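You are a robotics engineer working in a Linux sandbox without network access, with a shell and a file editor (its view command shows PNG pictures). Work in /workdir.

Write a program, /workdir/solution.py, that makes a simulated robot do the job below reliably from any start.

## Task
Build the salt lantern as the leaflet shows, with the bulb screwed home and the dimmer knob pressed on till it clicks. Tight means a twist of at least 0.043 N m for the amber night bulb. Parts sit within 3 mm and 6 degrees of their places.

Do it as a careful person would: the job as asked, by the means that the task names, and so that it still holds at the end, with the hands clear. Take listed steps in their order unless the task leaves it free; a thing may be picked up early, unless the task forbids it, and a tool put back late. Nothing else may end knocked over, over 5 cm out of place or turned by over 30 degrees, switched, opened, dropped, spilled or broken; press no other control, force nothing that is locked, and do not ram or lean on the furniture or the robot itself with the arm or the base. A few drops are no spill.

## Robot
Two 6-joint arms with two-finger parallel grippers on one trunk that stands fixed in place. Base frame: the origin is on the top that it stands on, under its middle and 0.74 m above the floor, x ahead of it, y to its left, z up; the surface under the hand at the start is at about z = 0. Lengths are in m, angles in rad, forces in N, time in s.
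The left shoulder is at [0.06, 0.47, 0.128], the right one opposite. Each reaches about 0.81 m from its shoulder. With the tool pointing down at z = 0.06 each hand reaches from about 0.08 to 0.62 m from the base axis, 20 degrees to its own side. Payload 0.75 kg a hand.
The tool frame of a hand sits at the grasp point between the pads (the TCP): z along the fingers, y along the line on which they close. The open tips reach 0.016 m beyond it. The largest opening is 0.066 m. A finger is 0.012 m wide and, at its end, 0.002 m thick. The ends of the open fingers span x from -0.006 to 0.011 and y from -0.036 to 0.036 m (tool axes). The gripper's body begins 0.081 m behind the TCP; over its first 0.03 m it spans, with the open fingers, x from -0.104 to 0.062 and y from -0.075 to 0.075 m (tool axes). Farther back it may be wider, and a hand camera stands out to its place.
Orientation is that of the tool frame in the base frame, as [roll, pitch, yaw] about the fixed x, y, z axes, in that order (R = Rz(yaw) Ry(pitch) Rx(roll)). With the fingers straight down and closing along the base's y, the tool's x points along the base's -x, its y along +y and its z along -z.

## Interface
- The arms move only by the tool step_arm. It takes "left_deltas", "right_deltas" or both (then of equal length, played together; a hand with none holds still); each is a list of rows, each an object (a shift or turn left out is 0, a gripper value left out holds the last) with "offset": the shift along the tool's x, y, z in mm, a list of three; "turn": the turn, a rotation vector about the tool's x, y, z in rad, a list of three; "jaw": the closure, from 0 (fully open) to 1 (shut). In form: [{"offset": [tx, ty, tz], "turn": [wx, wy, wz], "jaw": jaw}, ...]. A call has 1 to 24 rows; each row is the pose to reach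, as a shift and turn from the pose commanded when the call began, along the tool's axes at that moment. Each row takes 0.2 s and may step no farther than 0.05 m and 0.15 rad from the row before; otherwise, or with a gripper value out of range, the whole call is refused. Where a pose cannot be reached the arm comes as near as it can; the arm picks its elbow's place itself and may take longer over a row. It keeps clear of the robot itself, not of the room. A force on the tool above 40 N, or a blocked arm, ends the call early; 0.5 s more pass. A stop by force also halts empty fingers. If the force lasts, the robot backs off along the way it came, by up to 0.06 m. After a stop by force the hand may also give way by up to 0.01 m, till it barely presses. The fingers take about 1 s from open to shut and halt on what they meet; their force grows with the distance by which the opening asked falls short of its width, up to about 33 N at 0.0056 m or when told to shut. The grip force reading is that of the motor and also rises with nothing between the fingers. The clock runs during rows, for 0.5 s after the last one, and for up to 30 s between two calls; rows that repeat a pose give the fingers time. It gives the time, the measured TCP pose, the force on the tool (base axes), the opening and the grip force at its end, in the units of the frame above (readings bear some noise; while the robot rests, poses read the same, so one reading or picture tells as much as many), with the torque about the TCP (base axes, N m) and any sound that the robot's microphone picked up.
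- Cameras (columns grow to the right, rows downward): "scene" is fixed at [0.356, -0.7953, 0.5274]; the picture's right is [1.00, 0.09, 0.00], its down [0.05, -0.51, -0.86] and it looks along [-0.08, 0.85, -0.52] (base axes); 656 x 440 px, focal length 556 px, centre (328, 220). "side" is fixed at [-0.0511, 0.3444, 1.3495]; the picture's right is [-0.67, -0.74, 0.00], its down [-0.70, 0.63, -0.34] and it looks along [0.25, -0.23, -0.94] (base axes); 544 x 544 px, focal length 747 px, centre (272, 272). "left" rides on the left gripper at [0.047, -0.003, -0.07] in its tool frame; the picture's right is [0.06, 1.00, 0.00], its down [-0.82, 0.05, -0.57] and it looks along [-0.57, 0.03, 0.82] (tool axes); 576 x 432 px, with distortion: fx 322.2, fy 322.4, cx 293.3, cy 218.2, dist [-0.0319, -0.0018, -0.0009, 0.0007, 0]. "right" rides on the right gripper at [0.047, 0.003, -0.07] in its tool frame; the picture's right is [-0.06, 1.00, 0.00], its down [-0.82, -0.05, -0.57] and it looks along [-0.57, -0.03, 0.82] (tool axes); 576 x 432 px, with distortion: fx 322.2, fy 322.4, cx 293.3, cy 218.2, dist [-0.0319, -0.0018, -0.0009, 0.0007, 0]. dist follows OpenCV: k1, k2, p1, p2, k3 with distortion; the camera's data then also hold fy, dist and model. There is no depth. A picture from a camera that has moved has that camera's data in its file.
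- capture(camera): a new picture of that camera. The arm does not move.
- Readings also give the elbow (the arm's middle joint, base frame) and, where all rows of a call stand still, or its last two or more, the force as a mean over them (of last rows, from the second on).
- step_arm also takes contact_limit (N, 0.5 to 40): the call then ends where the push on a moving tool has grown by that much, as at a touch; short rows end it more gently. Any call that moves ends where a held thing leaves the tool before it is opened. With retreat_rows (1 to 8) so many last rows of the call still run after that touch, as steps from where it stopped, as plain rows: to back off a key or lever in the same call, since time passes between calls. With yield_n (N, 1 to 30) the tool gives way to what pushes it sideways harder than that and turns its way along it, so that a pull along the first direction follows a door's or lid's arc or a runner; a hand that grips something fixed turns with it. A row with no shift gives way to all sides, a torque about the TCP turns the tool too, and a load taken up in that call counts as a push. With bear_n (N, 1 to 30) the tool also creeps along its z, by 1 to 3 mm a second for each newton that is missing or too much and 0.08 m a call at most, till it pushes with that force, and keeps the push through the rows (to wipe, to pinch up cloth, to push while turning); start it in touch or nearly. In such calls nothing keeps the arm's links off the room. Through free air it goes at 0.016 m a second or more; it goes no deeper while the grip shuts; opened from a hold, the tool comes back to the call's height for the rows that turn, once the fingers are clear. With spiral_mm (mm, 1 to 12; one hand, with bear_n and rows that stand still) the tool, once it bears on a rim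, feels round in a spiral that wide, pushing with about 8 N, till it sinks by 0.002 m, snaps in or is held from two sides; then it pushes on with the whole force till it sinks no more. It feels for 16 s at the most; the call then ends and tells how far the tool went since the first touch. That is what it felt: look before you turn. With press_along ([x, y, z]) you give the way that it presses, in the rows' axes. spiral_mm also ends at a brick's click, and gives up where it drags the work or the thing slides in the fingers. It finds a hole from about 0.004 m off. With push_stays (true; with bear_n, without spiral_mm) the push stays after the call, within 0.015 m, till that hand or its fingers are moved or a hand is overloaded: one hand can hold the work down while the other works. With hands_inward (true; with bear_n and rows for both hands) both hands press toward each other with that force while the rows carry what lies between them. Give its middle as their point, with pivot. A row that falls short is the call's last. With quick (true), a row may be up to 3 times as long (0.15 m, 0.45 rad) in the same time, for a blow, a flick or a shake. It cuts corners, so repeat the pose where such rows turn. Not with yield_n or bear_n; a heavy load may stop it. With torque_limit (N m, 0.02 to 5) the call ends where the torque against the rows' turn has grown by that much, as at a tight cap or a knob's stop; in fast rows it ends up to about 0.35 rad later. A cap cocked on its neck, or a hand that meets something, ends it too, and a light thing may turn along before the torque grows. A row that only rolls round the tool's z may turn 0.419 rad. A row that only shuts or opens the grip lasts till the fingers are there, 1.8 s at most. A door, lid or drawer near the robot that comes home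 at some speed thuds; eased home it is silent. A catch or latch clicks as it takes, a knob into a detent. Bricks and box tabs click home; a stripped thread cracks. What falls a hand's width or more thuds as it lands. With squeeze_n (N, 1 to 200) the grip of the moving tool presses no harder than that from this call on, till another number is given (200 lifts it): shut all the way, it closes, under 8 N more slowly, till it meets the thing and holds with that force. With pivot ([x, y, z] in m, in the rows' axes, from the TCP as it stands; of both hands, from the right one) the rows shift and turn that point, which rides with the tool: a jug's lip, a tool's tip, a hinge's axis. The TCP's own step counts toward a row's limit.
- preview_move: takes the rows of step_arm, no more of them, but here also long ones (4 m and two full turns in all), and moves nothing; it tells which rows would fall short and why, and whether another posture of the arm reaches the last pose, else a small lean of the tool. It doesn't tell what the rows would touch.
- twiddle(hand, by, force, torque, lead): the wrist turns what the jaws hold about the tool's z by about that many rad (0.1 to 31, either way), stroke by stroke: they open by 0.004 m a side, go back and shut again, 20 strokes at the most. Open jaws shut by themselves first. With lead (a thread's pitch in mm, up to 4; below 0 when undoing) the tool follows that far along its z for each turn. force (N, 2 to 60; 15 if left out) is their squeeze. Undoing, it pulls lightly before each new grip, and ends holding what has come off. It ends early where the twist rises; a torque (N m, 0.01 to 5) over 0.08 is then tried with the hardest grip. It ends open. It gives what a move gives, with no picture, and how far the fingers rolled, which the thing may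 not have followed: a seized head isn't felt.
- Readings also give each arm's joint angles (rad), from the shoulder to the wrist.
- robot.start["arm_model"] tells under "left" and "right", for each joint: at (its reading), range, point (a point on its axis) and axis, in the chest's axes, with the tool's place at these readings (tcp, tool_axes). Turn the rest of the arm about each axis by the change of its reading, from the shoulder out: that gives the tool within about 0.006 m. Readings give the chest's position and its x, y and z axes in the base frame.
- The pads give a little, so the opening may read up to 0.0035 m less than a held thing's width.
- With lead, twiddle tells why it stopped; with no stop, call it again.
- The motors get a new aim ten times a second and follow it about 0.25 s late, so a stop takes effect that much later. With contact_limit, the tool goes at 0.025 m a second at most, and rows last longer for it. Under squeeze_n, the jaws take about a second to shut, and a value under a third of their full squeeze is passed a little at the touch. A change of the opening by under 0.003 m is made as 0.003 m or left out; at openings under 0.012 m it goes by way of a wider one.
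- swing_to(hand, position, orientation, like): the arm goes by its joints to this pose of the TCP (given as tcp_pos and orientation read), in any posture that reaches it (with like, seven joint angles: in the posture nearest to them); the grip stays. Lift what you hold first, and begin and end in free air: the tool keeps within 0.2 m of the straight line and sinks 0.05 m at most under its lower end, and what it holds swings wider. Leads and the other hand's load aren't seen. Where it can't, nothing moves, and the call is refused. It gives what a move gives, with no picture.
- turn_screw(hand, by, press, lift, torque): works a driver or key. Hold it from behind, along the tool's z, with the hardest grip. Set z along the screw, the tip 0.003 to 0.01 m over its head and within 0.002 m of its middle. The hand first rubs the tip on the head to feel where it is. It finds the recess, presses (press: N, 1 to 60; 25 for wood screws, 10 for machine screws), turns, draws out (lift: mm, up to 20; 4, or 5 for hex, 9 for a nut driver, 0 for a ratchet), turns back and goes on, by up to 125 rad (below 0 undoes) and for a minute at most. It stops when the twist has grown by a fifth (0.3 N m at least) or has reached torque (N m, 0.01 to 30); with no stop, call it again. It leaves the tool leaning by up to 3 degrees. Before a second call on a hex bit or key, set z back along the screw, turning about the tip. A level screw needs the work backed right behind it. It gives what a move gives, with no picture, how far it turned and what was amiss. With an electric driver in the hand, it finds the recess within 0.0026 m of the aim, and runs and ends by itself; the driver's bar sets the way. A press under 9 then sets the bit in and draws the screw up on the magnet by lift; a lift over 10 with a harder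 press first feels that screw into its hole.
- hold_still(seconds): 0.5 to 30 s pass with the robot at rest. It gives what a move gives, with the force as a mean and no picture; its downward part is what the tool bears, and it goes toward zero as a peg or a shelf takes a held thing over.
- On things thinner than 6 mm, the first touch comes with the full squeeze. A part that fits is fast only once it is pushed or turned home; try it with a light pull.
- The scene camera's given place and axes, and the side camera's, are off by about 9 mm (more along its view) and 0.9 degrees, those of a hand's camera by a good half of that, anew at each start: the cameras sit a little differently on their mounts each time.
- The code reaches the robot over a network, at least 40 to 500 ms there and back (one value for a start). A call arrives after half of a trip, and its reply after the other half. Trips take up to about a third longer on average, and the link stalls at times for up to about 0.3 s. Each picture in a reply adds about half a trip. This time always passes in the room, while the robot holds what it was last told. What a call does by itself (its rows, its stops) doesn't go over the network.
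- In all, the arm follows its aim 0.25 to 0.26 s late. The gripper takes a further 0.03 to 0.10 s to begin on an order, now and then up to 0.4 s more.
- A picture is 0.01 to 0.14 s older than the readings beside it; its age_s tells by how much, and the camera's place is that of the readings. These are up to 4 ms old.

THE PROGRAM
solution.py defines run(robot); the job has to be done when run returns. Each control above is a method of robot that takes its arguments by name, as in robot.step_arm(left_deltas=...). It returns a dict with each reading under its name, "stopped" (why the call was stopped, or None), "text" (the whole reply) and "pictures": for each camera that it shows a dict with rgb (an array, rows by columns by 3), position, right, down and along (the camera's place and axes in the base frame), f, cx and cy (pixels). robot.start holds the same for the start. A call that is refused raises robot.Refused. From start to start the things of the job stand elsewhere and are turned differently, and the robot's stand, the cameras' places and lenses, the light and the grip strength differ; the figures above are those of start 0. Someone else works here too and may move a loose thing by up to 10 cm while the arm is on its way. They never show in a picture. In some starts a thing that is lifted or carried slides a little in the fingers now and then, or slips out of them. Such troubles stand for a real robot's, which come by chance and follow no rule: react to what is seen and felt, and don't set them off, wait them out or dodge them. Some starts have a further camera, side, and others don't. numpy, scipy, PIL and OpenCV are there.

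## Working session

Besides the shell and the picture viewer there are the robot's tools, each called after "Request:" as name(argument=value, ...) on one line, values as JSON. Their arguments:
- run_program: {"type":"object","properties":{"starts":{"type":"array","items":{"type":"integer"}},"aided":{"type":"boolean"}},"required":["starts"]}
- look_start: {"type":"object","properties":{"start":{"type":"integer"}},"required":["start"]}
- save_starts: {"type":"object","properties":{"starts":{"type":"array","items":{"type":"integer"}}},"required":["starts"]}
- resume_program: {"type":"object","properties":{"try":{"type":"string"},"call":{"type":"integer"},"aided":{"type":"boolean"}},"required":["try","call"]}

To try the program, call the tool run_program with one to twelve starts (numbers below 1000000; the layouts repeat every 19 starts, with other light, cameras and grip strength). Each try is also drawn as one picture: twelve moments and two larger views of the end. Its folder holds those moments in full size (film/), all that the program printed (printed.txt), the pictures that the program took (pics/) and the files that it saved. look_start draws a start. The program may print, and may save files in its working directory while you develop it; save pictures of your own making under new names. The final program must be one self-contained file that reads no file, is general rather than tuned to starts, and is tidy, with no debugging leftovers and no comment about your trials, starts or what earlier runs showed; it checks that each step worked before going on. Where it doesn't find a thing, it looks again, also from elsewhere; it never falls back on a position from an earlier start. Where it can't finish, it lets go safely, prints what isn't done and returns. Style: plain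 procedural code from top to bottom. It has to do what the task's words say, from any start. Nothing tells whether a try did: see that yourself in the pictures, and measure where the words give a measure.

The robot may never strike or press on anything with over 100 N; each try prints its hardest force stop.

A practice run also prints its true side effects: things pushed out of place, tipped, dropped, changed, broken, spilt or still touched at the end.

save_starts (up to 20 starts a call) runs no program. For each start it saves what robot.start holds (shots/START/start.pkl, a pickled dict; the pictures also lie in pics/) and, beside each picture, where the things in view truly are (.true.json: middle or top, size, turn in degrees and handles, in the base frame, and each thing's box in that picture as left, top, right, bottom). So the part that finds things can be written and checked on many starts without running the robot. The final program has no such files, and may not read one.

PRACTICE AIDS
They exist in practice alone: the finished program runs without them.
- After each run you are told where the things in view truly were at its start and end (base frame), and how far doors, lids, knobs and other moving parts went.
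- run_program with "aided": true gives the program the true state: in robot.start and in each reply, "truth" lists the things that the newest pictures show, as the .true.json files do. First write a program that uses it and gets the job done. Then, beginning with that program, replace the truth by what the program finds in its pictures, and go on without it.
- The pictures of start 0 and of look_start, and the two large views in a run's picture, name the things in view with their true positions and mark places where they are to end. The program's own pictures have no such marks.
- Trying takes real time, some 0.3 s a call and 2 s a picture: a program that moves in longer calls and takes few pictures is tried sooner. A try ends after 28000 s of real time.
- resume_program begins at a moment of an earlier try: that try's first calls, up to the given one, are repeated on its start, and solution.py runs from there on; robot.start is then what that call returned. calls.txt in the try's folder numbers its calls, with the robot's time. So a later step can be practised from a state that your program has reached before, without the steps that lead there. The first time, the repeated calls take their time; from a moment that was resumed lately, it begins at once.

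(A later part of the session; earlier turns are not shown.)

```bash
cd /workdir; ls; wc -l src/*.py dev/*.py tools/*.py
```

```text
dev
pics
runs
shots
solution.py
src
start0
tools
v
    89 src/a_math.py
   369 src/b_edges.py
   103 src/c_parts.py
   161 src/d_arm.py
   211 src/e_move.py
   266 src/f_see.py
   165 src/g_find.py
   101 src/h_grip.py
    25 dev/e1.py
    58 dev/harness.py
    69 tools/base.py
     5 tools/build.py
    40 tools/bundle.py
    15 tools/cal.py
    43 tools/cal2.py
    19 tools/ctl.py
     8 tools/data.py
    26 tools/dbg.py
    67 tools/fing.py
    29 tools/g1.py
    50 tools/g2.py
    55 tools/geo.py
    15 tools/kin0.py
    19 tools/kp.py
    24 tools/kp2.py
     6 tools/lib.py
    14 tools/mont.py
    12 tools/rep.py
    30 tools/rr.py
    10 tools/starts.py
    26 tools/t_board.py
    24 tools/t_plan.py
    11 tools/table.py
  2165 total
```

```bash
cd /workdir; cat src/a_math.py src/b_edges.py
```

```text
import numpy as np
import cv2
from scipy.spatial.transform import Rotation

MM = 0.001
DEG = np.pi / 180
UP = np.array([0.0, 0.0, 1.0])


# ---------------------------------------------------------------- poses (4 x 4 matrices)

def unit(v):
    v = np.asarray(v, float)
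    return v / (np.linalg.norm(v, axis=-1, keepdims=True) + 1e-12)


def wrap(angle, period=2 * np.pi):
    return (angle + period / 2) % period - period / 2


def rot(vector):
    return cv2.Rodrigues(np.asarray(vector, float))[0]


def rotvec(matrix):
    return Rotation.from_matrix(matrix).as_rotvec()


def spun(angle, axis):
    """Rotation matrices about the x, y or z axis (0, 1, 2)."""
    out = np.zeros(np.shape(angle) + (3, 3))
    i, j = (axis + 1) % 3, (axis + 2) % 3
    out[..., axis, axis] = 1
    out[..., i, i] = out[..., j, j] = np.cos(angle)
    out[..., j, i], out[..., i, j] = np.sin(angle), -np.sin(angle)
    return out


def pose(position=(0, 0, 0), axes=np.eye(3)):
    out = np.zeros(np.broadcast_shapes(np.shape(position)[:-1], np.shape(axes)[:-2]) + (4, 4))
    out[..., :3, :3], out[..., :3, 3], out[..., 3, 3] = axes, position, 1
    return out


def shift(x=0.0, y=0.0, z=0.0):
    return pose((x, y, z))


def turn(x=0.0, y=0.0, z=0.0):
    return pose(axes=rot((x, y, z)))


def flat(x, y, z, yaw=0.0):
    return pose(np.stack(np.broadcast_arrays(x, y, z), -1), spun(yaw, 2))


def inv(T):
    return pose(-T[:3, :3].T @ T[:3, 3], T[:3, :3].T)


def apply(T, points):
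    moved = np.asarray(points, float) @ np.swapaxes(T[..., :3, :3], -1, -2)
    return moved + (T[:3, 3] if T.ndim == 2 else T[..., None, :3, 3])


def nudge(six):
    return pose(six[:3], rot(six[3:]))


def six_of(T):
    return np.r_[T[:3, 3], rotvec(T[:3, :3])]


def yaw_of(T):
    return np.arctan2(T[1, 0], T[0, 0])


def lean_of(T):
    return np.arccos(np.clip(T[2, 2], -1, 1))


def blend(A, B, part):
    return A @ nudge(six_of(inv(A) @ B) * part)




def grid_of(*ranges):
    return [a.ravel() for a in np.meshgrid(*ranges, indexing='ij')]
# ---------------------------------------------------------------- shapes: edges to look for, solids that hide them

def edge(a, b, face, other, step=2.5 * MM):
    """Rows of point, tangent and the normals of the two faces that meet there."""
    a, b = np.asarray(a, float), np.asarray(b, float)
    count = int(np.clip(np.linalg.norm(b - a) / step + 0.37, 2, 40))
    part = (np.arange(count)[:, None] + 0.75) / (count + 0.5)
    return np.hstack([a + part * (b - a), np.tile(np.r_[unit(b - a), face, other], (count, 1))])


def rectangle(x, y, wide, deep):
    return [(x + sx * wide / 2, y + sy * deep / 2) for sx, sy in ((-1, -1), (1, -1), (1, 1), (-1, 1))]


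def prism(outline, low, high, step=2.5 * MM, foot=True):
    """The edges of an upright prism whose outline runs anticlockwise."""
    ring = np.array([(x, y, 0.0) for x, y in outline])
    out = unit(np.cross(np.roll(ring, -1, 0) - ring, UP))
    rows = []
    for i, (a, b) in enumerate(zip(ring, np.roll(ring, -1, 0))):
        rows.append(edge(a + high * UP, b + high * UP, UP, out[i], step))
        if foot:
            rows.append(edge(a + low * UP, b + low * UP, -UP, out[i], step))
        if np.cross(out[i - 1], out[i])[2] > 0:
            rows.append(edge(a + low * UP, a + high * UP, out[i - 1], out[i], 1.6 * step))
    return np.vstack(rows)


def pit(outline, z, step=2.5 * MM):
    """The rim of a hole with straight sides."""
    ring = np.array([(x, y, z) for x, y in outline])
    return np.vstack([edge(a, b, UP, UP, step) for a, b in zip(ring, np.roll(ring, -1, 0))])


def circle(x, y, z, radius, count):
    """A round edge that is seen from above."""
    angle = (np.arange(count) + 0.5) * 2 * np.pi / count
    out = np.c_[np.cos(angle), np.sin(angle), np.zeros(count)]
    return np.hstack([np.array([x, y, z]) + radius * out, np.cross(UP, out), np.tile(np.r_[UP, UP], (count, 1))])


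def lathe(x, y, profile, step=2 * MM):
    """A convex turned body, given as (radius, z): its corners and the spacing of the points on its contour."""
    angle = np.arange(48) * np.pi / 24
    return np.vstack([np.c_[x + r * np.cos(angle), y + r * np.sin(angle), np.full(48, z)] for r, z in profile]), step


def block(x, y, wide, deep, low, high, round_=False):
    return (x, y, (low + high) / 2, wide / 2, deep / 2, (high - low) / 2, round_)


def rod(x, y, radius, low, high):
    return block(x, y, 2 * radius, 2 * radius, low, high, True)


def shape(edges=(), solids=(), turned=()):
    return {'edges': np.vstack([np.zeros((0, 12)), *edges]), 'solids': np.array(solids, float).reshape(-1, 7),
            'turned': turned}


def outline_of(form, eye):
    """The points and tangents of a shape's edges and contours that face an eye, in the shape's axes."""
    rows = form['edges']
    ray = unit(eye - rows[:, :3])
    a, b = (ray * rows[:, 6:9]).sum(1), (ray * rows[:, 9:12]).sum(1)
    low, high = np.minimum(a, b), np.maximum(a, b)
    rows = rows[(high > 0.04) & ~((low > 0) & (low < 0.09))]
    points, tangents = [rows[:, :3]], [rows[:, 3:6]]
    for corners, step in form['turned']:
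        ahead = corners.mean(0) - eye
        side = unit(np.cross(ahead, (0.31, 0.53, 0.79)))
        plane = (corners - eye) @ np.column_stack([side, unit(np.cross(ahead, side))])
        plane *= ahead @ ahead / np.maximum((corners - eye) @ ahead, 1e-6)[:, None]
        hull = cv2.convexHull(np.float32(plane / MM), returnPoints=False).ravel()
        hull = np.r_[hull, hull[0]]
        run = np.r_[0, np.cumsum(np.linalg.norm(np.diff(plane[hull], axis=0), axis=1))]
        at = np.linspace(0, run[-1], int(np.clip(run[-1] / step, 8, 200)), endpoint=False) + step / 3
        points.append(np.column_stack([np.interp(at, run, corners[hull, k]) for k in range(3)]))
        tangents.append(unit(np.diff(corners[hull], axis=0))[np.minimum(np.searchsorted(run, at), len(run) - 1) - 1])
    return np.vstack(points), np.vstack(tangents)


def hidden_by(solids, points, eye, grow):
    """Which of the lines from the points to the eye cross one of the solids."""
    if not len(solids) or not len(points):
        return np.zeros(len(points), bool)
    start = points[:, None, :] - solids[None, :, :3]
    way = (eye - points)[:, None, :] + 1e-12
    half = np.maximum(solids[None, :, 3:6] + grow, 1e-5)
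    t0, t1 = (-half - start) / way, (half - start) / way
    enter, leave = np.minimum(t0, t1).max(2), np.maximum(t0, t1).min(2)
    a = (way[..., :2] ** 2).sum(2)
    b = (way[..., :2] * start[..., :2]).sum(2)
    root = b * b - a * ((start[..., :2] ** 2).sum(2) - half[..., 0] ** 2)
    width = np.sqrt(np.maximum(root, 0))
    is_round = solids[None, :, 6] > 0
    enter = np.where(is_round, np.maximum(enter, (-b - width) / a), enter)
    leave = np.where(is_round, np.minimum(leave, (-b + width) / a), leave)
    return (np.maximum(enter, 0) < np.minimum(leave, 1)).any(1)


# ---------------------------------------------------------------- pictures

def make_view(picture):
    rgb = np.asarray(picture['rgb'])
    image = cv2.GaussianBlur(rgb.astype(np.float32), (0, 0), 0.6)
    axes = np.column_stack([picture['right'], picture['down'], picture['along']]).astype(float)
    u, _, v = np.linalg.svd(axes)
    return {'rgb': rgb, 'image': image, 'given': pose(picture['position'], u @ v),
            'focal': np.array([picture['f'], picture.get('fy', picture['f'])], float),
            'centre': np.array([picture['cx'], picture['cy']], float) - 0.5,
            'dist': np.asarray(picture.get('dist', np.zeros(5)), float),
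            'blind': np.zeros(rgb.shape[:2], np.uint8)}


def project(view, points):
    """Pixels of points given in the camera's axes."""
    xy = points[..., :2] / np.maximum(points[..., 2:], 1e-3)
    k1, k2, p1, p2, k3 = view['dist'][:5]
    x, y = xy[..., 0], xy[..., 1]
    r2 = np.minimum(x * x + y * y, 2.0)
    gain = 1 + r2 * (k1 + r2 * (k2 + r2 * k3))
    bent = np.stack([x * gain + 2 * p1 * x * y + p2 * (r2 + 2 * x * x),
                     y * gain + 2 * p2 * x * y + p1 * (r2 + 2 * y * y)], -1)
    return bent * view['focal'] + view['centre']


def rays(view, pixels):
    """Directions, in the camera's axes and at depth one, of pixels."""
    pixels = np.asarray(pixels, float)
    out = np.concatenate([(pixels - view['centre']) / view['focal'], np.ones(pixels.shape[:-1] + (1,))], -1)
    for _ in range(4):
        out[..., :2] += (pixels - project(view, out)) / view['focal']
    return out


def on_level(view, camera, pixels, z):
    way = rays(view, pixels) @ camera[:3, :3].T
    return camera[:3, 3] + way * ((z - camera[2, 3]) / np.minimum(way[..., 2:], -1e-3))


def in_sight(view, pixels, border=4):
    high, wide = view['blind'].shape
    x, y = np.rint(np.clip(pixels[..., 0], -9, 9999)).astype(int), np.rint(np.clip(pixels[..., 1], -9, 9999)).astype(int)
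    inside = (x >= border) & (x < wide - border) & (y >= border) & (y < high - border)
    return inside & (view['blind'][np.clip(y, 0, high - 1), np.clip(x, 0, wide - 1)] == 0)


def sample(image, pixels):
    grid = pixels.astype(np.float32).reshape(len(pixels), -1, 2)
    values = cv2.remap(image, grid[..., 0], grid[..., 1], cv2.INTER_LINEAR, borderMode=cv2.BORDER_REPLICATE)
    return values.reshape(pixels.shape[:-1] + image.shape[2:])


def edge_peaks(view, pixels, normals, reach):
    """Across each expected edge: the offsets of the colour steps within reach, and how clear each is."""
    steps = np.arange(-reach - 2, reach + 3)
    along = np.c_[-normals[:, 1], normals[:, 0]]
    grid = (pixels[:, None, None] + steps[None, :, None, None] * normals[:, None, None]
            + np.array([-1.5, 0, 1.5])[None, None, :, None] * along[:, None, None])
    colours = sample(view['image'], grid)
    line = colours.mean(2)
    across = np.linalg.norm(line[:, 2:] - line[:, :-2], axis=2) / 2
    sideways = np.linalg.norm(colours[:, 1:-1, 2] - colours[:, 1:-1, 0], axis=2) / 3
    before, here, after = across[:, :-2], across[:, 1:-1], across[:, 2:]
    offsets = steps[2:-2] + np.clip(0.5 * (before - after) / np.minimum(before - 2 * here + after, -1e-6), -0.5, 0.5)
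    contrast = np.maximum(here - 1.2, 0) / (line[:, 2:-2].mean(2) + 40)
    clear = contrast ** 2 / (contrast ** 2 + 0.04 ** 2) * np.exp(-(sideways[:, 1:-1] / (0.5 * here + 0.5)) ** 2)
    clear = clear * ((here >= before) & (here > after))
    best = np.argsort(-clear, axis=1)[:, :5]
    return np.take_along_axis(offsets, best, 1), np.take_along_axis(clear, best, 1)


# ---------------------------------------------------------------- fitting shapes to pictures
# A scene maps names to frames. A frame has a pose 'at' in its parent's axes, an expected pose 'guess',
# the doubt of that guess along and about its own axes (0 holds it), and perhaps a shape.

def frame(at, doubt=0.0, form=None, parent=None, use=1.0):
    return {'at': at.copy(), 'guess': at.copy(), 'doubt': np.zeros(6) + doubt, 'form': form,
            'parent': parent, 'use': use}


def doubt_of(across, along, lean, spin):
    """A doubt from millimetres across and along z, and degrees of lean and of spin about z."""
    return np.array([across * MM, across * MM, along * MM, lean * DEG, lean * DEG, spin * DEG])


def chain(scene, name):
    return [] if name is None else [name] + chain(scene, scene[name]['parent'])


def world_of(scene, name):
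    return np.eye(4) if name is None else world_of(scene, scene[name]['parent']) @ scene[name]['at']


def visible_edges(scene, camera_name, view):
    """For each shape in use: its unhidden edge points (own axes), their pixels and normals in the picture."""
    camera = world_of(scene, camera_name)
    things = {n: inv(camera) @ world_of(scene, n) for n, f in scene.items()
              if f['form'] is not None and n not in chain(scene, camera_name)}
    backs = {n: inv(T) for n, T in things.items()}
    found = {}
    for name, T in things.items():
        if not scene[name]['use'] or scene[name].get('only in', camera_name) != camera_name:
            continue
        points, tangents = outline_of(scene[name]['form'], backs[name][:3, 3])
        seen = apply(T, points)
        pixels = project(view, seen)
        way = project(view, apply(T, points + tangents * 1e-4)) - pixels
        keep = (seen[:, 2] > 0.02) & in_sight(view, pixels)
        keep &= np.linalg.norm(way, axis=1) * seen[:, 2] / view['focal'][0] > 0.12e-4
        for other, back in backs.items():
            if keep.any():
                keep[keep] = ~hidden_by(scene[other]['form']['solids'], apply(back, seen[keep]), back[:3, 3],
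                                        -0.3 * MM if other == name else -0.1 * MM)
        if keep.any():
            way = unit(way[keep])
            found[name] = (points[keep], pixels[keep], np.c_[way[:, 1], -way[:, 0]])
    return found


def match(scene, views, reach):
    pairs = []
    for camera_name, view in views.items():
        for name, (points, pixels, normals) in visible_edges(scene, camera_name, view).items():
            offsets, clear = edge_peaks(view, pixels, normals, reach)
            pairs.append({'camera': camera_name, 'name': name, 'points': points, 'normals': normals,
                          'steps': (pixels * normals).sum(1)[:, None] + offsets, 'clear': clear})
    return pairs


def misfit(scene, views, pair, blur):
    """Per edge point: how far the likeliest colour step lies from it, and the belief in that step."""
    camera = world_of(scene, pair['camera'])
    spots = apply(world_of(scene, pair['name']), pair['points'])
    seen = apply(inv(camera), spots)
    gaps = pair['steps'] - (project(views[pair['camera']], seen) * pair['normals']).sum(1)[:, None]
    odds = pair['clear'] * np.exp(-0.5 * (gaps / blur) ** 2)
    total = odds.sum(1)
    return (odds * gaps).sum(1) / (total + 1e-9), total / (total + 0.15), spots, seen, camera


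def fit(scene, views, reaches=(8, 4, 3)):
    """Moves the doubted frames till their shapes' edges lie on the colour steps of the pictures.
    Leaves in each frame its 'support' (the share of its edge points that found a step), the 'count' of
    these points and the 'spread' (covariance) that is left."""
    free = [n for n, f in scene.items() if f['doubt'].any()]
    slot = {n: slice(6 * i, 6 * i + 6) for i, n in enumerate(free)}
    stiffness = np.concatenate([1 / np.maximum(scene[n]['doubt'], 1e-7) ** 2 for n in free] + [np.zeros(0)])
    normal, pairs = np.diag(stiffness), []
    for reach in reaches:
        pairs = match(scene, views, reach)
        for blur in np.geomspace(reach / 2, max(0.8, reach / 5), 4) if free else ():
            normal = np.diag(stiffness)
            pull = -stiffness * np.concatenate([six_of(inv(scene[n]['guess']) @ scene[n]['at']) for n in free])
            frames = {n: world_of(scene, n) for n in free}
            for pair in pairs:
                gap, belief, spots, seen, camera = misfit(scene, views, pair, blur)
                slope = pair['normals'] * views[pair['camera']]['focal'] / seen[:, 2:]
                slope = np.c_[slope, -(slope * seen[:, :2]).sum(1) / seen[:, 2]] @ camera[:3, :3].T
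                rows = np.zeros((len(gap), len(stiffness)))
                for sign, end in ((1, pair['name']), (-1, pair['camera'])):
                    for n in chain(scene, end):
                        if n in slot:
                            R, origin = frames[n][:3, :3], frames[n][:3, 3]
                            rows[:, slot[n]] += sign * np.hstack([slope @ R, np.cross(spots - origin, slope) @ R])
                weight = belief * scene[pair['name']]['use'] / (0.7 + 0.5 * blur) ** 2
                normal += rows.T @ (rows * weight[:, None])
                pull += rows.T @ (weight * gap)
            step = np.linalg.solve(normal, pull)
            for n in free:
                scene[n]['at'] = scene[n]['at'] @ nudge(step[slot[n]])
    spread = np.linalg.inv(normal) if free else None
    for name, f in scene.items():
        beliefs = [misfit(scene, views, p, 0.9)[1] for p in pairs if name in (p['name'], p['camera'])]
        beliefs = np.concatenate(beliefs + [np.zeros(0)])
        f['count'] = len(beliefs)
        f['support'] = float((beliefs > 0.5).mean()) if len(beliefs) else 0.0
        f['spread'] = spread[slot[name], slot[name]] if name in slot else np.zeros((6, 6))


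def edge_maps(view, slack):
    """For eight directions, a picture of how clear an edge of that direction lies within slack pixels."""
    key = ('maps', slack)
    if key not in view:
        smooth = cv2.GaussianBlur(view['image'], (0, 0), 0.8)
        dx, dy = cv2.Sobel(smooth, cv2.CV_32F, 1, 0) / 8, cv2.Sobel(smooth, cv2.CV_32F, 0, 1) / 8
        xx, yy, xy = (dx * dx).sum(2), (dy * dy).sum(2), (dx * dy).sum(2)
        contrast = np.maximum(np.sqrt(xx + yy) - 1, 0) / (smooth.mean(2) + 40)
        clear = contrast ** 2 / (contrast ** 2 + 0.05 ** 2) * (view['blind'] == 0)
        angle = 0.5 * np.arctan2(2 * xy, xx - yy)
        maps = []
        for k in range(8):
            layer = (clear * np.exp(-(wrap(angle - k * np.pi / 8, np.pi) / 0.3) ** 2)).astype(np.float32)
            layer = cv2.dilate(layer, np.ones((slack | 1, slack | 1), np.uint8))
            layer = cv2.GaussianBlur(layer, (0, 0), 0.4 * slack)
            layer -= cv2.blur(layer, (8 * slack + 15, 8 * slack + 15))
            layer[view['blind'] > 0] = 0
            maps.append(np.pad(layer[1:-1, 1:-1], 1))
        view[key] = np.array(maps)
    return view[key]


def edge_score(view, pixels, normals, slack):
    """The mean clearness of edges at the pixels, over the last axis of points."""
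    maps = edge_maps(view, slack)
    bins = np.rint(np.arctan2(normals[..., 1], normals[..., 0]) / (np.pi / 8)).astype(int) % 8
    x = np.clip(pixels[..., 0] + 0.5, 0, maps.shape[2] - 1).astype(int)
    y = np.clip(pixels[..., 1] + 0.5, 0, maps.shape[1] - 1).astype(int)
    return maps[bins, y, x].mean(-1)


def best_few(scores, places, apart, count):
    """The indices of the highest scores whose places lie apart."""
    scores, picks = scores.astype(float), []
    while len(picks) < count and np.isfinite(scores.max()):
        picks.append(int(scores.argmax()))
        scores[np.linalg.norm(places - places[picks[-1]], axis=1) < apart] = -np.inf
    return picks


def camera_guesses(scene, camera_name, view, span, roll, count=3):
    """Turns of a camera, by up to span pixels and roll, that lay the scene's edges on those of its picture."""
    found = visible_edges(scene, camera_name, view)
    if not found:
        return [np.eye(4)]
    pixels, normals = (np.vstack([f[i] for f in found.values()]) for i in (1, 2))
    every = max(1, len(pixels) // 260)
    ways, normals = rays(view, pixels[::every]), normals[::every]
    steps = np.arange(-span, span + 1, 3) / view['focal'][0]
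    rolls = np.linspace(-roll, roll, 2 * int(roll / (1.2 * DEG)) + 1)
    turns = np.stack(np.meshgrid(steps, steps, rolls), -1).reshape(-1, 3)
    scores = np.concatenate([edge_score(view, project(view, ways @ Rotation.from_rotvec(part).as_matrix()), normals, 3)
                             for part in np.array_split(turns, len(turns) // 1000 + 1)])
    return [turn(*turns[i]) for i in best_few(scores, turns * (1, 1, 0.4), 7 / view['focal'][0], count)]




def from_above(view, camera, z, xs, ys):
    """The picture laid on the level z."""
    x, y = np.meshgrid(xs, ys)
    seen = apply(inv(camera), np.stack([x, y, np.full_like(x, z)], -1))
    pixels = project(view, seen)
    return {'image': sample(view['image'], pixels), 'blind': np.uint8(~in_sight(view, pixels) | (seen[..., 2] < 0.05))}


def search(view, camera, marks, z, yaws, area, count, slack=3, cell=2 * MM):
    """The level poses at height z, within the area (x and y from, to), at which the marks (rows of edge point and
    tangent) lie best on the edges of the picture."""
    rim = int(np.hypot(marks[:, 0], marks[:, 1]).max() / cell) + 2
    xs, ys = (np.arange(low - rim * cell, high + rim * cell, cell) for low, high in (area[:2], area[2:]))
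    levels = np.round(marks[:, 2], 3)
    maps = {level: edge_maps(from_above(view, camera, z + level, xs, ys), slack) for level in set(levels)}
    high, wide = len(ys) - 2 * rim, len(xs) - 2 * rim
    found = []
    for yaw in yaws:
        cells = np.rint(marks[:, :3] @ spun(yaw, 2).T / cell).astype(int) + rim
        bins = np.rint((np.arctan2(marks[:, 4], marks[:, 3]) + yaw + np.pi / 2) / (np.pi / 8)).astype(int) % 8
        total = np.zeros((high, wide), np.float32)
        for (i, j, _), k, level in zip(cells, bins, levels):
            total += maps[level][k, j:j + high, i:i + wide]
        for _ in range(count):
            _, score, _, (i, j) = cv2.minMaxLoc(total)
            found.append((score, xs[i + rim], ys[j + rim], yaw))
            cv2.circle(total, (i, j), 6, -1e3, -1)
    score, x, y, yaw = np.array(found).T
    places = np.c_[x, y, 0.04 * np.cos(yaw), 0.04 * np.sin(yaw)]
    return [flat(x[i], y[i], z, yaw[i]) for i in best_few(score, places, 0.012, count)]
```

```bash
cd /workdir; cat src/c_parts.py src/d_arm.py
```

```text
# ---------------------------------------------------------------- the kit
# The board's axes: x away from the robot, origin under the mat's middle. The plinth's origin is the foot of its
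# socket. Every other part has its origin in the middle of its underside and stands along z as it is built in.

CORNERS = ((1, -1), (1, 1), (-1, 1), (-1, -1))
MAT_TOP = 0.006
RACK_TOP = 0.021
PLINTH_HIGH = 0.028
POST_REACH = 0.054
HOLE_DEEP = 0.016
POST_HIGH = 0.116
TILE_HIGH = 0.100
ROOF_HIGH = 0.012
SOCKET_HIGH = 0.028
SHAFT_AT = -0.096
SHAFT_HIGH = 0.0085
STAND_AT = (-0.080, -0.145)
POSTS_AT = [(0.050 + 0.035 * a, -0.185 + 0.035 * b) for a, b in CORNERS]
TILES_AT = [(x, 0.175) for x in (-0.075, -0.025, 0.025, 0.075)]
ROOF_AT = (-0.020, 0.335, 0.020)


def board_shape():
    blocks = [(0.050, -0.185, 0.120, 0.120), (*STAND_AT, 0.040, 0.040), (0.0, 0.175, 0.190, 0.120)]
    return shape([pit(rectangle(0, 0, 0.280, 0.840), MAT_TOP), circle(*STAND_AT, RACK_TOP, 0.0073, 12)]
                 + [prism(rectangle(*b), MAT_TOP, RACK_TOP, 4 * MM, False) for b in blocks]
                 + [pit(rectangle(*at, 0.0294, 0.0294), RACK_TOP, 4 * MM) for at in POSTS_AT],
                 [block(*b, 0, RACK_TOP) for b in blocks] + [block(0, 0, 0.280, 0.840, 0, MAT_TOP)])


def plinth_shape():
    slab = (0, -0.018, 0.164, 0.200)
    return shape([prism(rectangle(*slab), -PLINTH_HIGH, 0, 4 * MM, False), circle(0, 0, SOCKET_HIGH, 0.0073, 16)]
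                 + [pit(rectangle(a * POST_REACH, b * POST_REACH, 0.0272, 0.0272), 0) for a, b in CORNERS],
                 [block(*slab, -PLINTH_HIGH, 0), rod(0, 0, 0.010, 0, SOCKET_HIGH),
                  rod(0, SHAFT_AT, 0.0027, 0, SHAFT_HIGH)],
                 [lathe(0, 0, [(0.010, 0), (0.010, SOCKET_HIGH)], 3 * MM),
                  lathe(0, SHAFT_AT, [(0.0027, 0), (0.0027, SHAFT_HIGH)])])


def post_shape():
    """Its grooves open to -x and +y."""
    w, near, far, deep, top = 0.013, -0.0045, 0.0089, 0.005, POST_HIGH
    outline = [(-w, -w), (w, -w), (w, w), (far, w), (far, w - deep), (near, w - deep), (near, w),
               (-w, w), (-w, -near), (deep - w, -near), (deep - w, -far), (-w, -far)]
    return shape([prism(outline, 0, top, 2.7 * MM)],
                 [block(deep / 2, -deep / 2, 2 * w - deep, 2 * w - deep, 0, top),
                  block((near - w) / 2, (w - near) / 2, w + near, w + near, 0, top),
                  block((w + far) / 2, 0, w - far, 2 * w, 0, top), block(0, -(w + far) / 2, 2 * w, w - far, 0, top),
                  rod(0, 0, 0.004, top, top + 0.010)],
                 [lathe(0, 0, [(0.004, top), (0.004, top + 0.010)], 2.6 * MM)])


def tile_shape():
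    return shape([prism(rectangle(0, 0, 0.012, 0.090), 0, TILE_HIGH, 3 * MM)], [block(0, 0, 0.012, 0.090, 0, TILE_HIGH)])


def roof_shape():
    return shape([prism(rectangle(0, 0, 0.146, 0.146), 0, ROOF_HIGH, 4 * MM), circle(0, 0, ROOF_HIGH, 0.0216, 30)]
                 + [circle(a * POST_REACH, b * POST_REACH, ROOF_HIGH, 0.0046, 10) for a, b in CORNERS],
                 [block(0, 0, 0.146, 0.146, 0, ROOF_HIGH)])


def leaflet_shape(wide=0.210):
    """It leans back from its lower edge, which runs along y."""
    back, high = 0.180, 0.268
    face = unit((-high, 0, back))
    ring = [(0, -wide, 0), (0, wide, 0), (back, wide, high), (back, -wide, high)]
    return shape([edge(a, b, face, face) for a, b in zip(ring, ring[1:] + ring[:1])],
                 [block(back * (1 + k / 12) / 2, 0, back * (1 - k / 12), 2 * wide, high * (k - 1) / 12, high * k / 12)
                  for k in range(1, 12)])


def knob_shape():
    return shape([circle(0, 0, 0.016, 0.0116, 30)], [rod(0, 0, 0.0127, 0, 0.015)],
                 [lathe(0, 0, MM * np.array([(12.4, 0.5), (12.9, 1.5), (12.9, 14.6), (11.6, 16)]))])


def reflector_shape():
    return shape([circle(0, 0, 0.012, 0.022, 36), circle(0, 0, 0.004, 0.011, 22)], [rod(0, 0, 0.026, 0, 0.004)],
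                 [lathe(0, 0, [(0.026, 0), (0.026, 0.012)], 2.5 * MM)])


BULB_GLASS = MM * np.array([(10.5, 14.2), (13.1, 22), (13.1, 46.8), (11.2, 54), (7.1, 58), (1.3, 60)])


def bulb_shape():
    return shape([], [rod(0, 0, 0.010, 0.015, 0.054), rod(0, 0, 0.0124, 0.022, 0.047), rod(0, 0, 0.0055, 0, 0.059)],
                 [lathe(0, 0, BULB_GLASS, 1.7 * MM), lathe(0, 0, MM * np.array([(3, 0), (6.5, 2), (6.5, 20)]), 3 * MM)])


def dome_shape():
    return shape([], [rod(0, 0, 0.0262, 0.005, 0.021), rod(0, 0, 0.019, 0, 0.035), rod(0, 0, 0.010, 0, 0.040)],
                 [lathe(0, 0, MM * np.array([(26.3, 4.5), (27.1, 12), (27.1, 19), (25.3, 27), (19, 36.5), (11, 41), (0, 42)]))])


SHAPES = {'board': board_shape(), 'plinth': plinth_shape(), 'post': post_shape(), 'tile': tile_shape(),
          'roof': roof_shape(), 'leaflet': leaflet_shape(), 'knob': knob_shape(), 'reflector': reflector_shape(),
          'bulb': bulb_shape(), 'dome': dome_shape()}


def kind_of(name):
    return name.split()[0]
# ---------------------------------------------------------------- the arms' geometry

HANDS = ('right', 'left')
OTHER = {'right': 'left', 'left': 'right'}
SHOULDER = {'right': np.array([0.06, -0.47, 0.128]), 'left': np.array([0.06, 0.47, 0.128])}
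UPPER_ARM = np.array([0.05955, 0.0, 0.3])
FOREARM = 0.3
WRIST_TO_TCP = 0.1998
WIDEST = 0.066
LOWEST = np.array([-2.4, -1.1, 0.42, -2.4, 0.2, -2.95])
HIGHEST = np.array([2.4, 1.17, 2.7, 2.4, 2.12, 2.95])


def links_of(hand, q):
    """The elbow, the wrist and the tool's pose at these joint angles."""
    upper = spun(q[..., 0], 2) @ spun(q[..., 1], 1)
    fore = upper @ spun(q[..., 2], 1)
    axes = fore @ spun(q[..., 3], 2) @ spun(q[..., 4], 1) @ spun(q[..., 5], 2)
    elbow = SHOULDER[hand] + upper @ UPPER_ARM
    wrist = elbow + FOREARM * fore[..., 2]
    return elbow, wrist, pose(wrist + WRIST_TO_TCP * axes[..., 2], axes)


def joints_of(hand, tool):
    """The joint angles of a tool pose, elbow up and wrist bent forward; out of reach, the arm is straight."""
    wrist = tool[..., :3, 3] - WRIST_TO_TCP * tool[..., :3, 2] - SHOULDER[hand]
    upper, kink = np.linalg.norm(UPPER_ARM), np.arctan2(UPPER_ARM[0], UPPER_ARM[2])
    bend = np.arccos(np.clip(((wrist ** 2).sum(-1) - upper ** 2 - FOREARM ** 2) / (2 * upper * FOREARM), -1, 1))
    waist = np.arctan2(wrist[..., 1], wrist[..., 0])
    lift = (np.arctan2(np.hypot(wrist[..., 0], wrist[..., 1]), wrist[..., 2]) - kink
            - np.arctan2(FOREARM * np.sin(bend), upper + FOREARM * np.cos(bend)))
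    rest = np.swapaxes(spun(waist, 2) @ spun(lift + bend + kink, 1), -1, -2) @ tool[..., :3, :3]
    return np.stack([waist, lift, bend + kink, np.arctan2(rest[..., 1, 2], rest[..., 0, 2]),
                     np.arccos(np.clip(rest[..., 2, 2], -1, 1)), np.arctan2(rest[..., 2, 1], -rest[..., 2, 0])], -1)


def strain_of(q):
    """A cost for joint angles near their limits, infinite beyond them."""
    room = np.minimum(q - LOWEST, HIGHEST - q)
    cost = (np.maximum(0, 1 - room / (0.3, 0.1, 0.4, 0.8, 0.25, 0.15)) ** 2).sum(-1)
    return np.where(room.min(-1) > 0, cost, np.inf)


# ---------------------------------------------------------------- where the hands truly are
# The motors' readings are off by some degrees. job['fix'] holds, for each arm, the offsets of its joints, of its
# base, of its tool and a rest that holds only near the last posture seen; then the board's x, y and yaw.
# Every picture in which a hand's camera finds known things corrects it (a Kalman filter).

FIX_OF = {'right': slice(0, 24), 'left': slice(24, 48)}
LOCAL_DOUBT = doubt_of(0.4, 0.4, 0.12, 0.12)
ARM_DOUBT = np.r_[0.02, 0.02, 0.04, 0.05, 0.04, 0.05, doubt_of(4, 3, 0.6, 0.3), doubt_of(1.5, 2, 0.4, 0.4), LOCAL_DOUBT]


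def fix_parts(fix, hand):
    joints, base, tool, local = fix[FIX_OF[hand]].reshape(4, 6)
    return joints, pose(SHOULDER[hand]) @ nudge(base) @ pose(-SHOULDER[hand]), nudge(tool + local)


def true_links(fix, hand, q):
    joints, base, tool = fix_parts(fix, hand)
    elbow, wrist, read = links_of(hand, q + joints)
    return apply(base, elbow), apply(base, wrist), base @ read @ tool


def true_tool(job, hand, q=None):
    return true_links(job['fix'], hand, job[hand]['q'] if q is None else q)[2]


def joints_to(job, hand, target):
    """The readings at which the tool truly has this pose."""
    joints, base, tool = fix_parts(job['fix'], hand)
    return joints_of(hand, inv(base) @ target @ inv(tool)) - joints


def over_board(fix, hand, q):
    return inv(flat(fix[48], fix[49], 0.0, fix[50])) @ true_links(fix, hand, q)[2]


def fix_slopes(fix, hand, q):
    back = inv(over_board(fix, hand, q))
    slopes = np.zeros((6, len(fix)))
    for i in np.r_[FIX_OF[hand], 48:51]:
        slopes[:, i] = six_of(back @ over_board(fix + 1e-5 * (np.arange(len(fix)) == i), hand, q)) / 1e-5
    return slopes


def age_fix(job, hand):
    """Lets the local part of the fix fade with the way that the arm has gone since it was last seen."""
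    arm = job[hand]
    keep = 0.95 * np.exp(-0.5 * (np.linalg.norm(arm['q'] - arm['seen at']) / 0.4) ** 2)
    local = np.arange(FIX_OF[hand].stop - 6, FIX_OF[hand].stop)
    job['fix'][local] *= keep
    job['spread'][local] *= keep
    job['spread'][:, local] *= keep
    job['spread'][local, local] += (1 - keep ** 2) * LOCAL_DOUBT ** 2
    arm['seen at'] = arm['q']


def tool_doubt(job, hand):
    slopes = fix_slopes(job['fix'], hand, job[hand]['q'])
    return np.sqrt(np.diag(slopes @ job['spread'] @ slopes.T))


def correct_fix(job, hand, seen, spread):
    """Takes in a sighting of the tool's pose over the board, unless it is too far from what was expected."""
    noise = 3 * spread + np.diag(doubt_of(0.15, 0.15, 0.06, 0.06) ** 2)
    fix, q = job['fix'], job[hand]['q']
    for _ in range(3):
        slopes = fix_slopes(fix, hand, q)
        news = six_of(inv(over_board(fix, hand, q)) @ seen) + slopes @ (fix - job['fix'])
        weight = np.linalg.inv(slopes @ job['spread'] @ slopes.T + noise)
        gain = job['spread'] @ slopes.T @ weight
        fix = job['fix'] + gain @ news
    surprise = news @ weight @ news
    if surprise < 60:
        job['fix'], job['spread'] = fix, job['spread'] - gain @ slopes @ job['spread']
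    return surprise < 60


# ---------------------------------------------------------------- the arms' bulk

FINGER_BALLS = MM * np.array([(-1, 2, 14, 2.5), (6, 2, 14, 2.5), (-3, 5, 2, 5), (7, 5, 2, 5), (-7, 9, -12, 7.5),
                              (8, 9, -12, 7.5), (-11, 13, -28, 10), (8, 13, -28, 10), (-16, 18, -48, 13),
                              (8, 18, -48, 13), (-22, 24, -70, 16), (8, 24, -70, 16)])
BODY_BALLS = MM * np.array([(x, y, -97, 18) for x in (-28, 0, 28) for y in (-58, -29, 0, 29, 58)]
                           + [(50, -12, -82, 18), (50, 12, -82, 18), (-88, 0, -110, 29), (-58, 0, -115, 26),
                              (0, 0, -135, 45), (0, 0, -170, 42), (0, 0, -200, 42)])


def hand_balls(gap):
    """Balls (x, y, z, radius in the tool's axes) that fill the fingers and the gripper's body."""
    finger = FINGER_BALLS + (0, gap / 2, 0, 0)
    return np.vstack([finger, finger * (1, -1, 1, 1), BODY_BALLS])


def hand_shape(gap):
    steps = MM * np.array([(2, 3, 15, 7, 2, 16), (0, 7, 28, 14, -14, 2), (-2, 13, 40, 22, -38, -14),
                           (-5, 23, 62, 38, -81, -38)])
    fingers = [block(x, side * (gap / 2 + y), *rest) for x, y, *rest in steps for side in (-1, 1)]
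    return shape(solids=fingers + [block(0, 0, 0.090, 0.150, -0.115, -0.081), block(0.050, 0, 0.036, 0.056, -0.100, -0.064),
                                   block(-0.075, 0, 0.076, 0.050, -0.138, -0.086), rod(0, 0, 0.045, -0.240, -0.115)])


def limb(start, end, radius):
    along = unit(end - start)
    across = unit(np.cross(along, (0.1, 0.9, 0.3)))
    return frame(pose(start, np.column_stack([across, np.cross(along, across), along])), use=0,
                 form=shape(solids=[rod(0, 0, radius, -radius, np.linalg.norm(end - start) + radius)]))


def place_arms(job):
    """Brings the board and the arms in the scene up to date."""
    scene = job['scene']
    if 'board' in scene:
        scene['board']['at'] = flat(job['fix'][48], job['fix'][49], 0.0, job['fix'][50])
    for hand in HANDS:
        elbow, wrist, tool = true_links(job['fix'], hand, job[hand]['q'])
        scene[hand] = frame(tool, form=hand_shape(job[hand]['gap']), use=0)
        scene[hand + ' eye'] = frame(job[hand]['mount'], parent=hand)
        scene[hand + ' forearm'] = limb(elbow, wrist, 0.04)
        scene[hand + ' upper arm'] = limb(SHOULDER[hand], elbow, 0.05)
```

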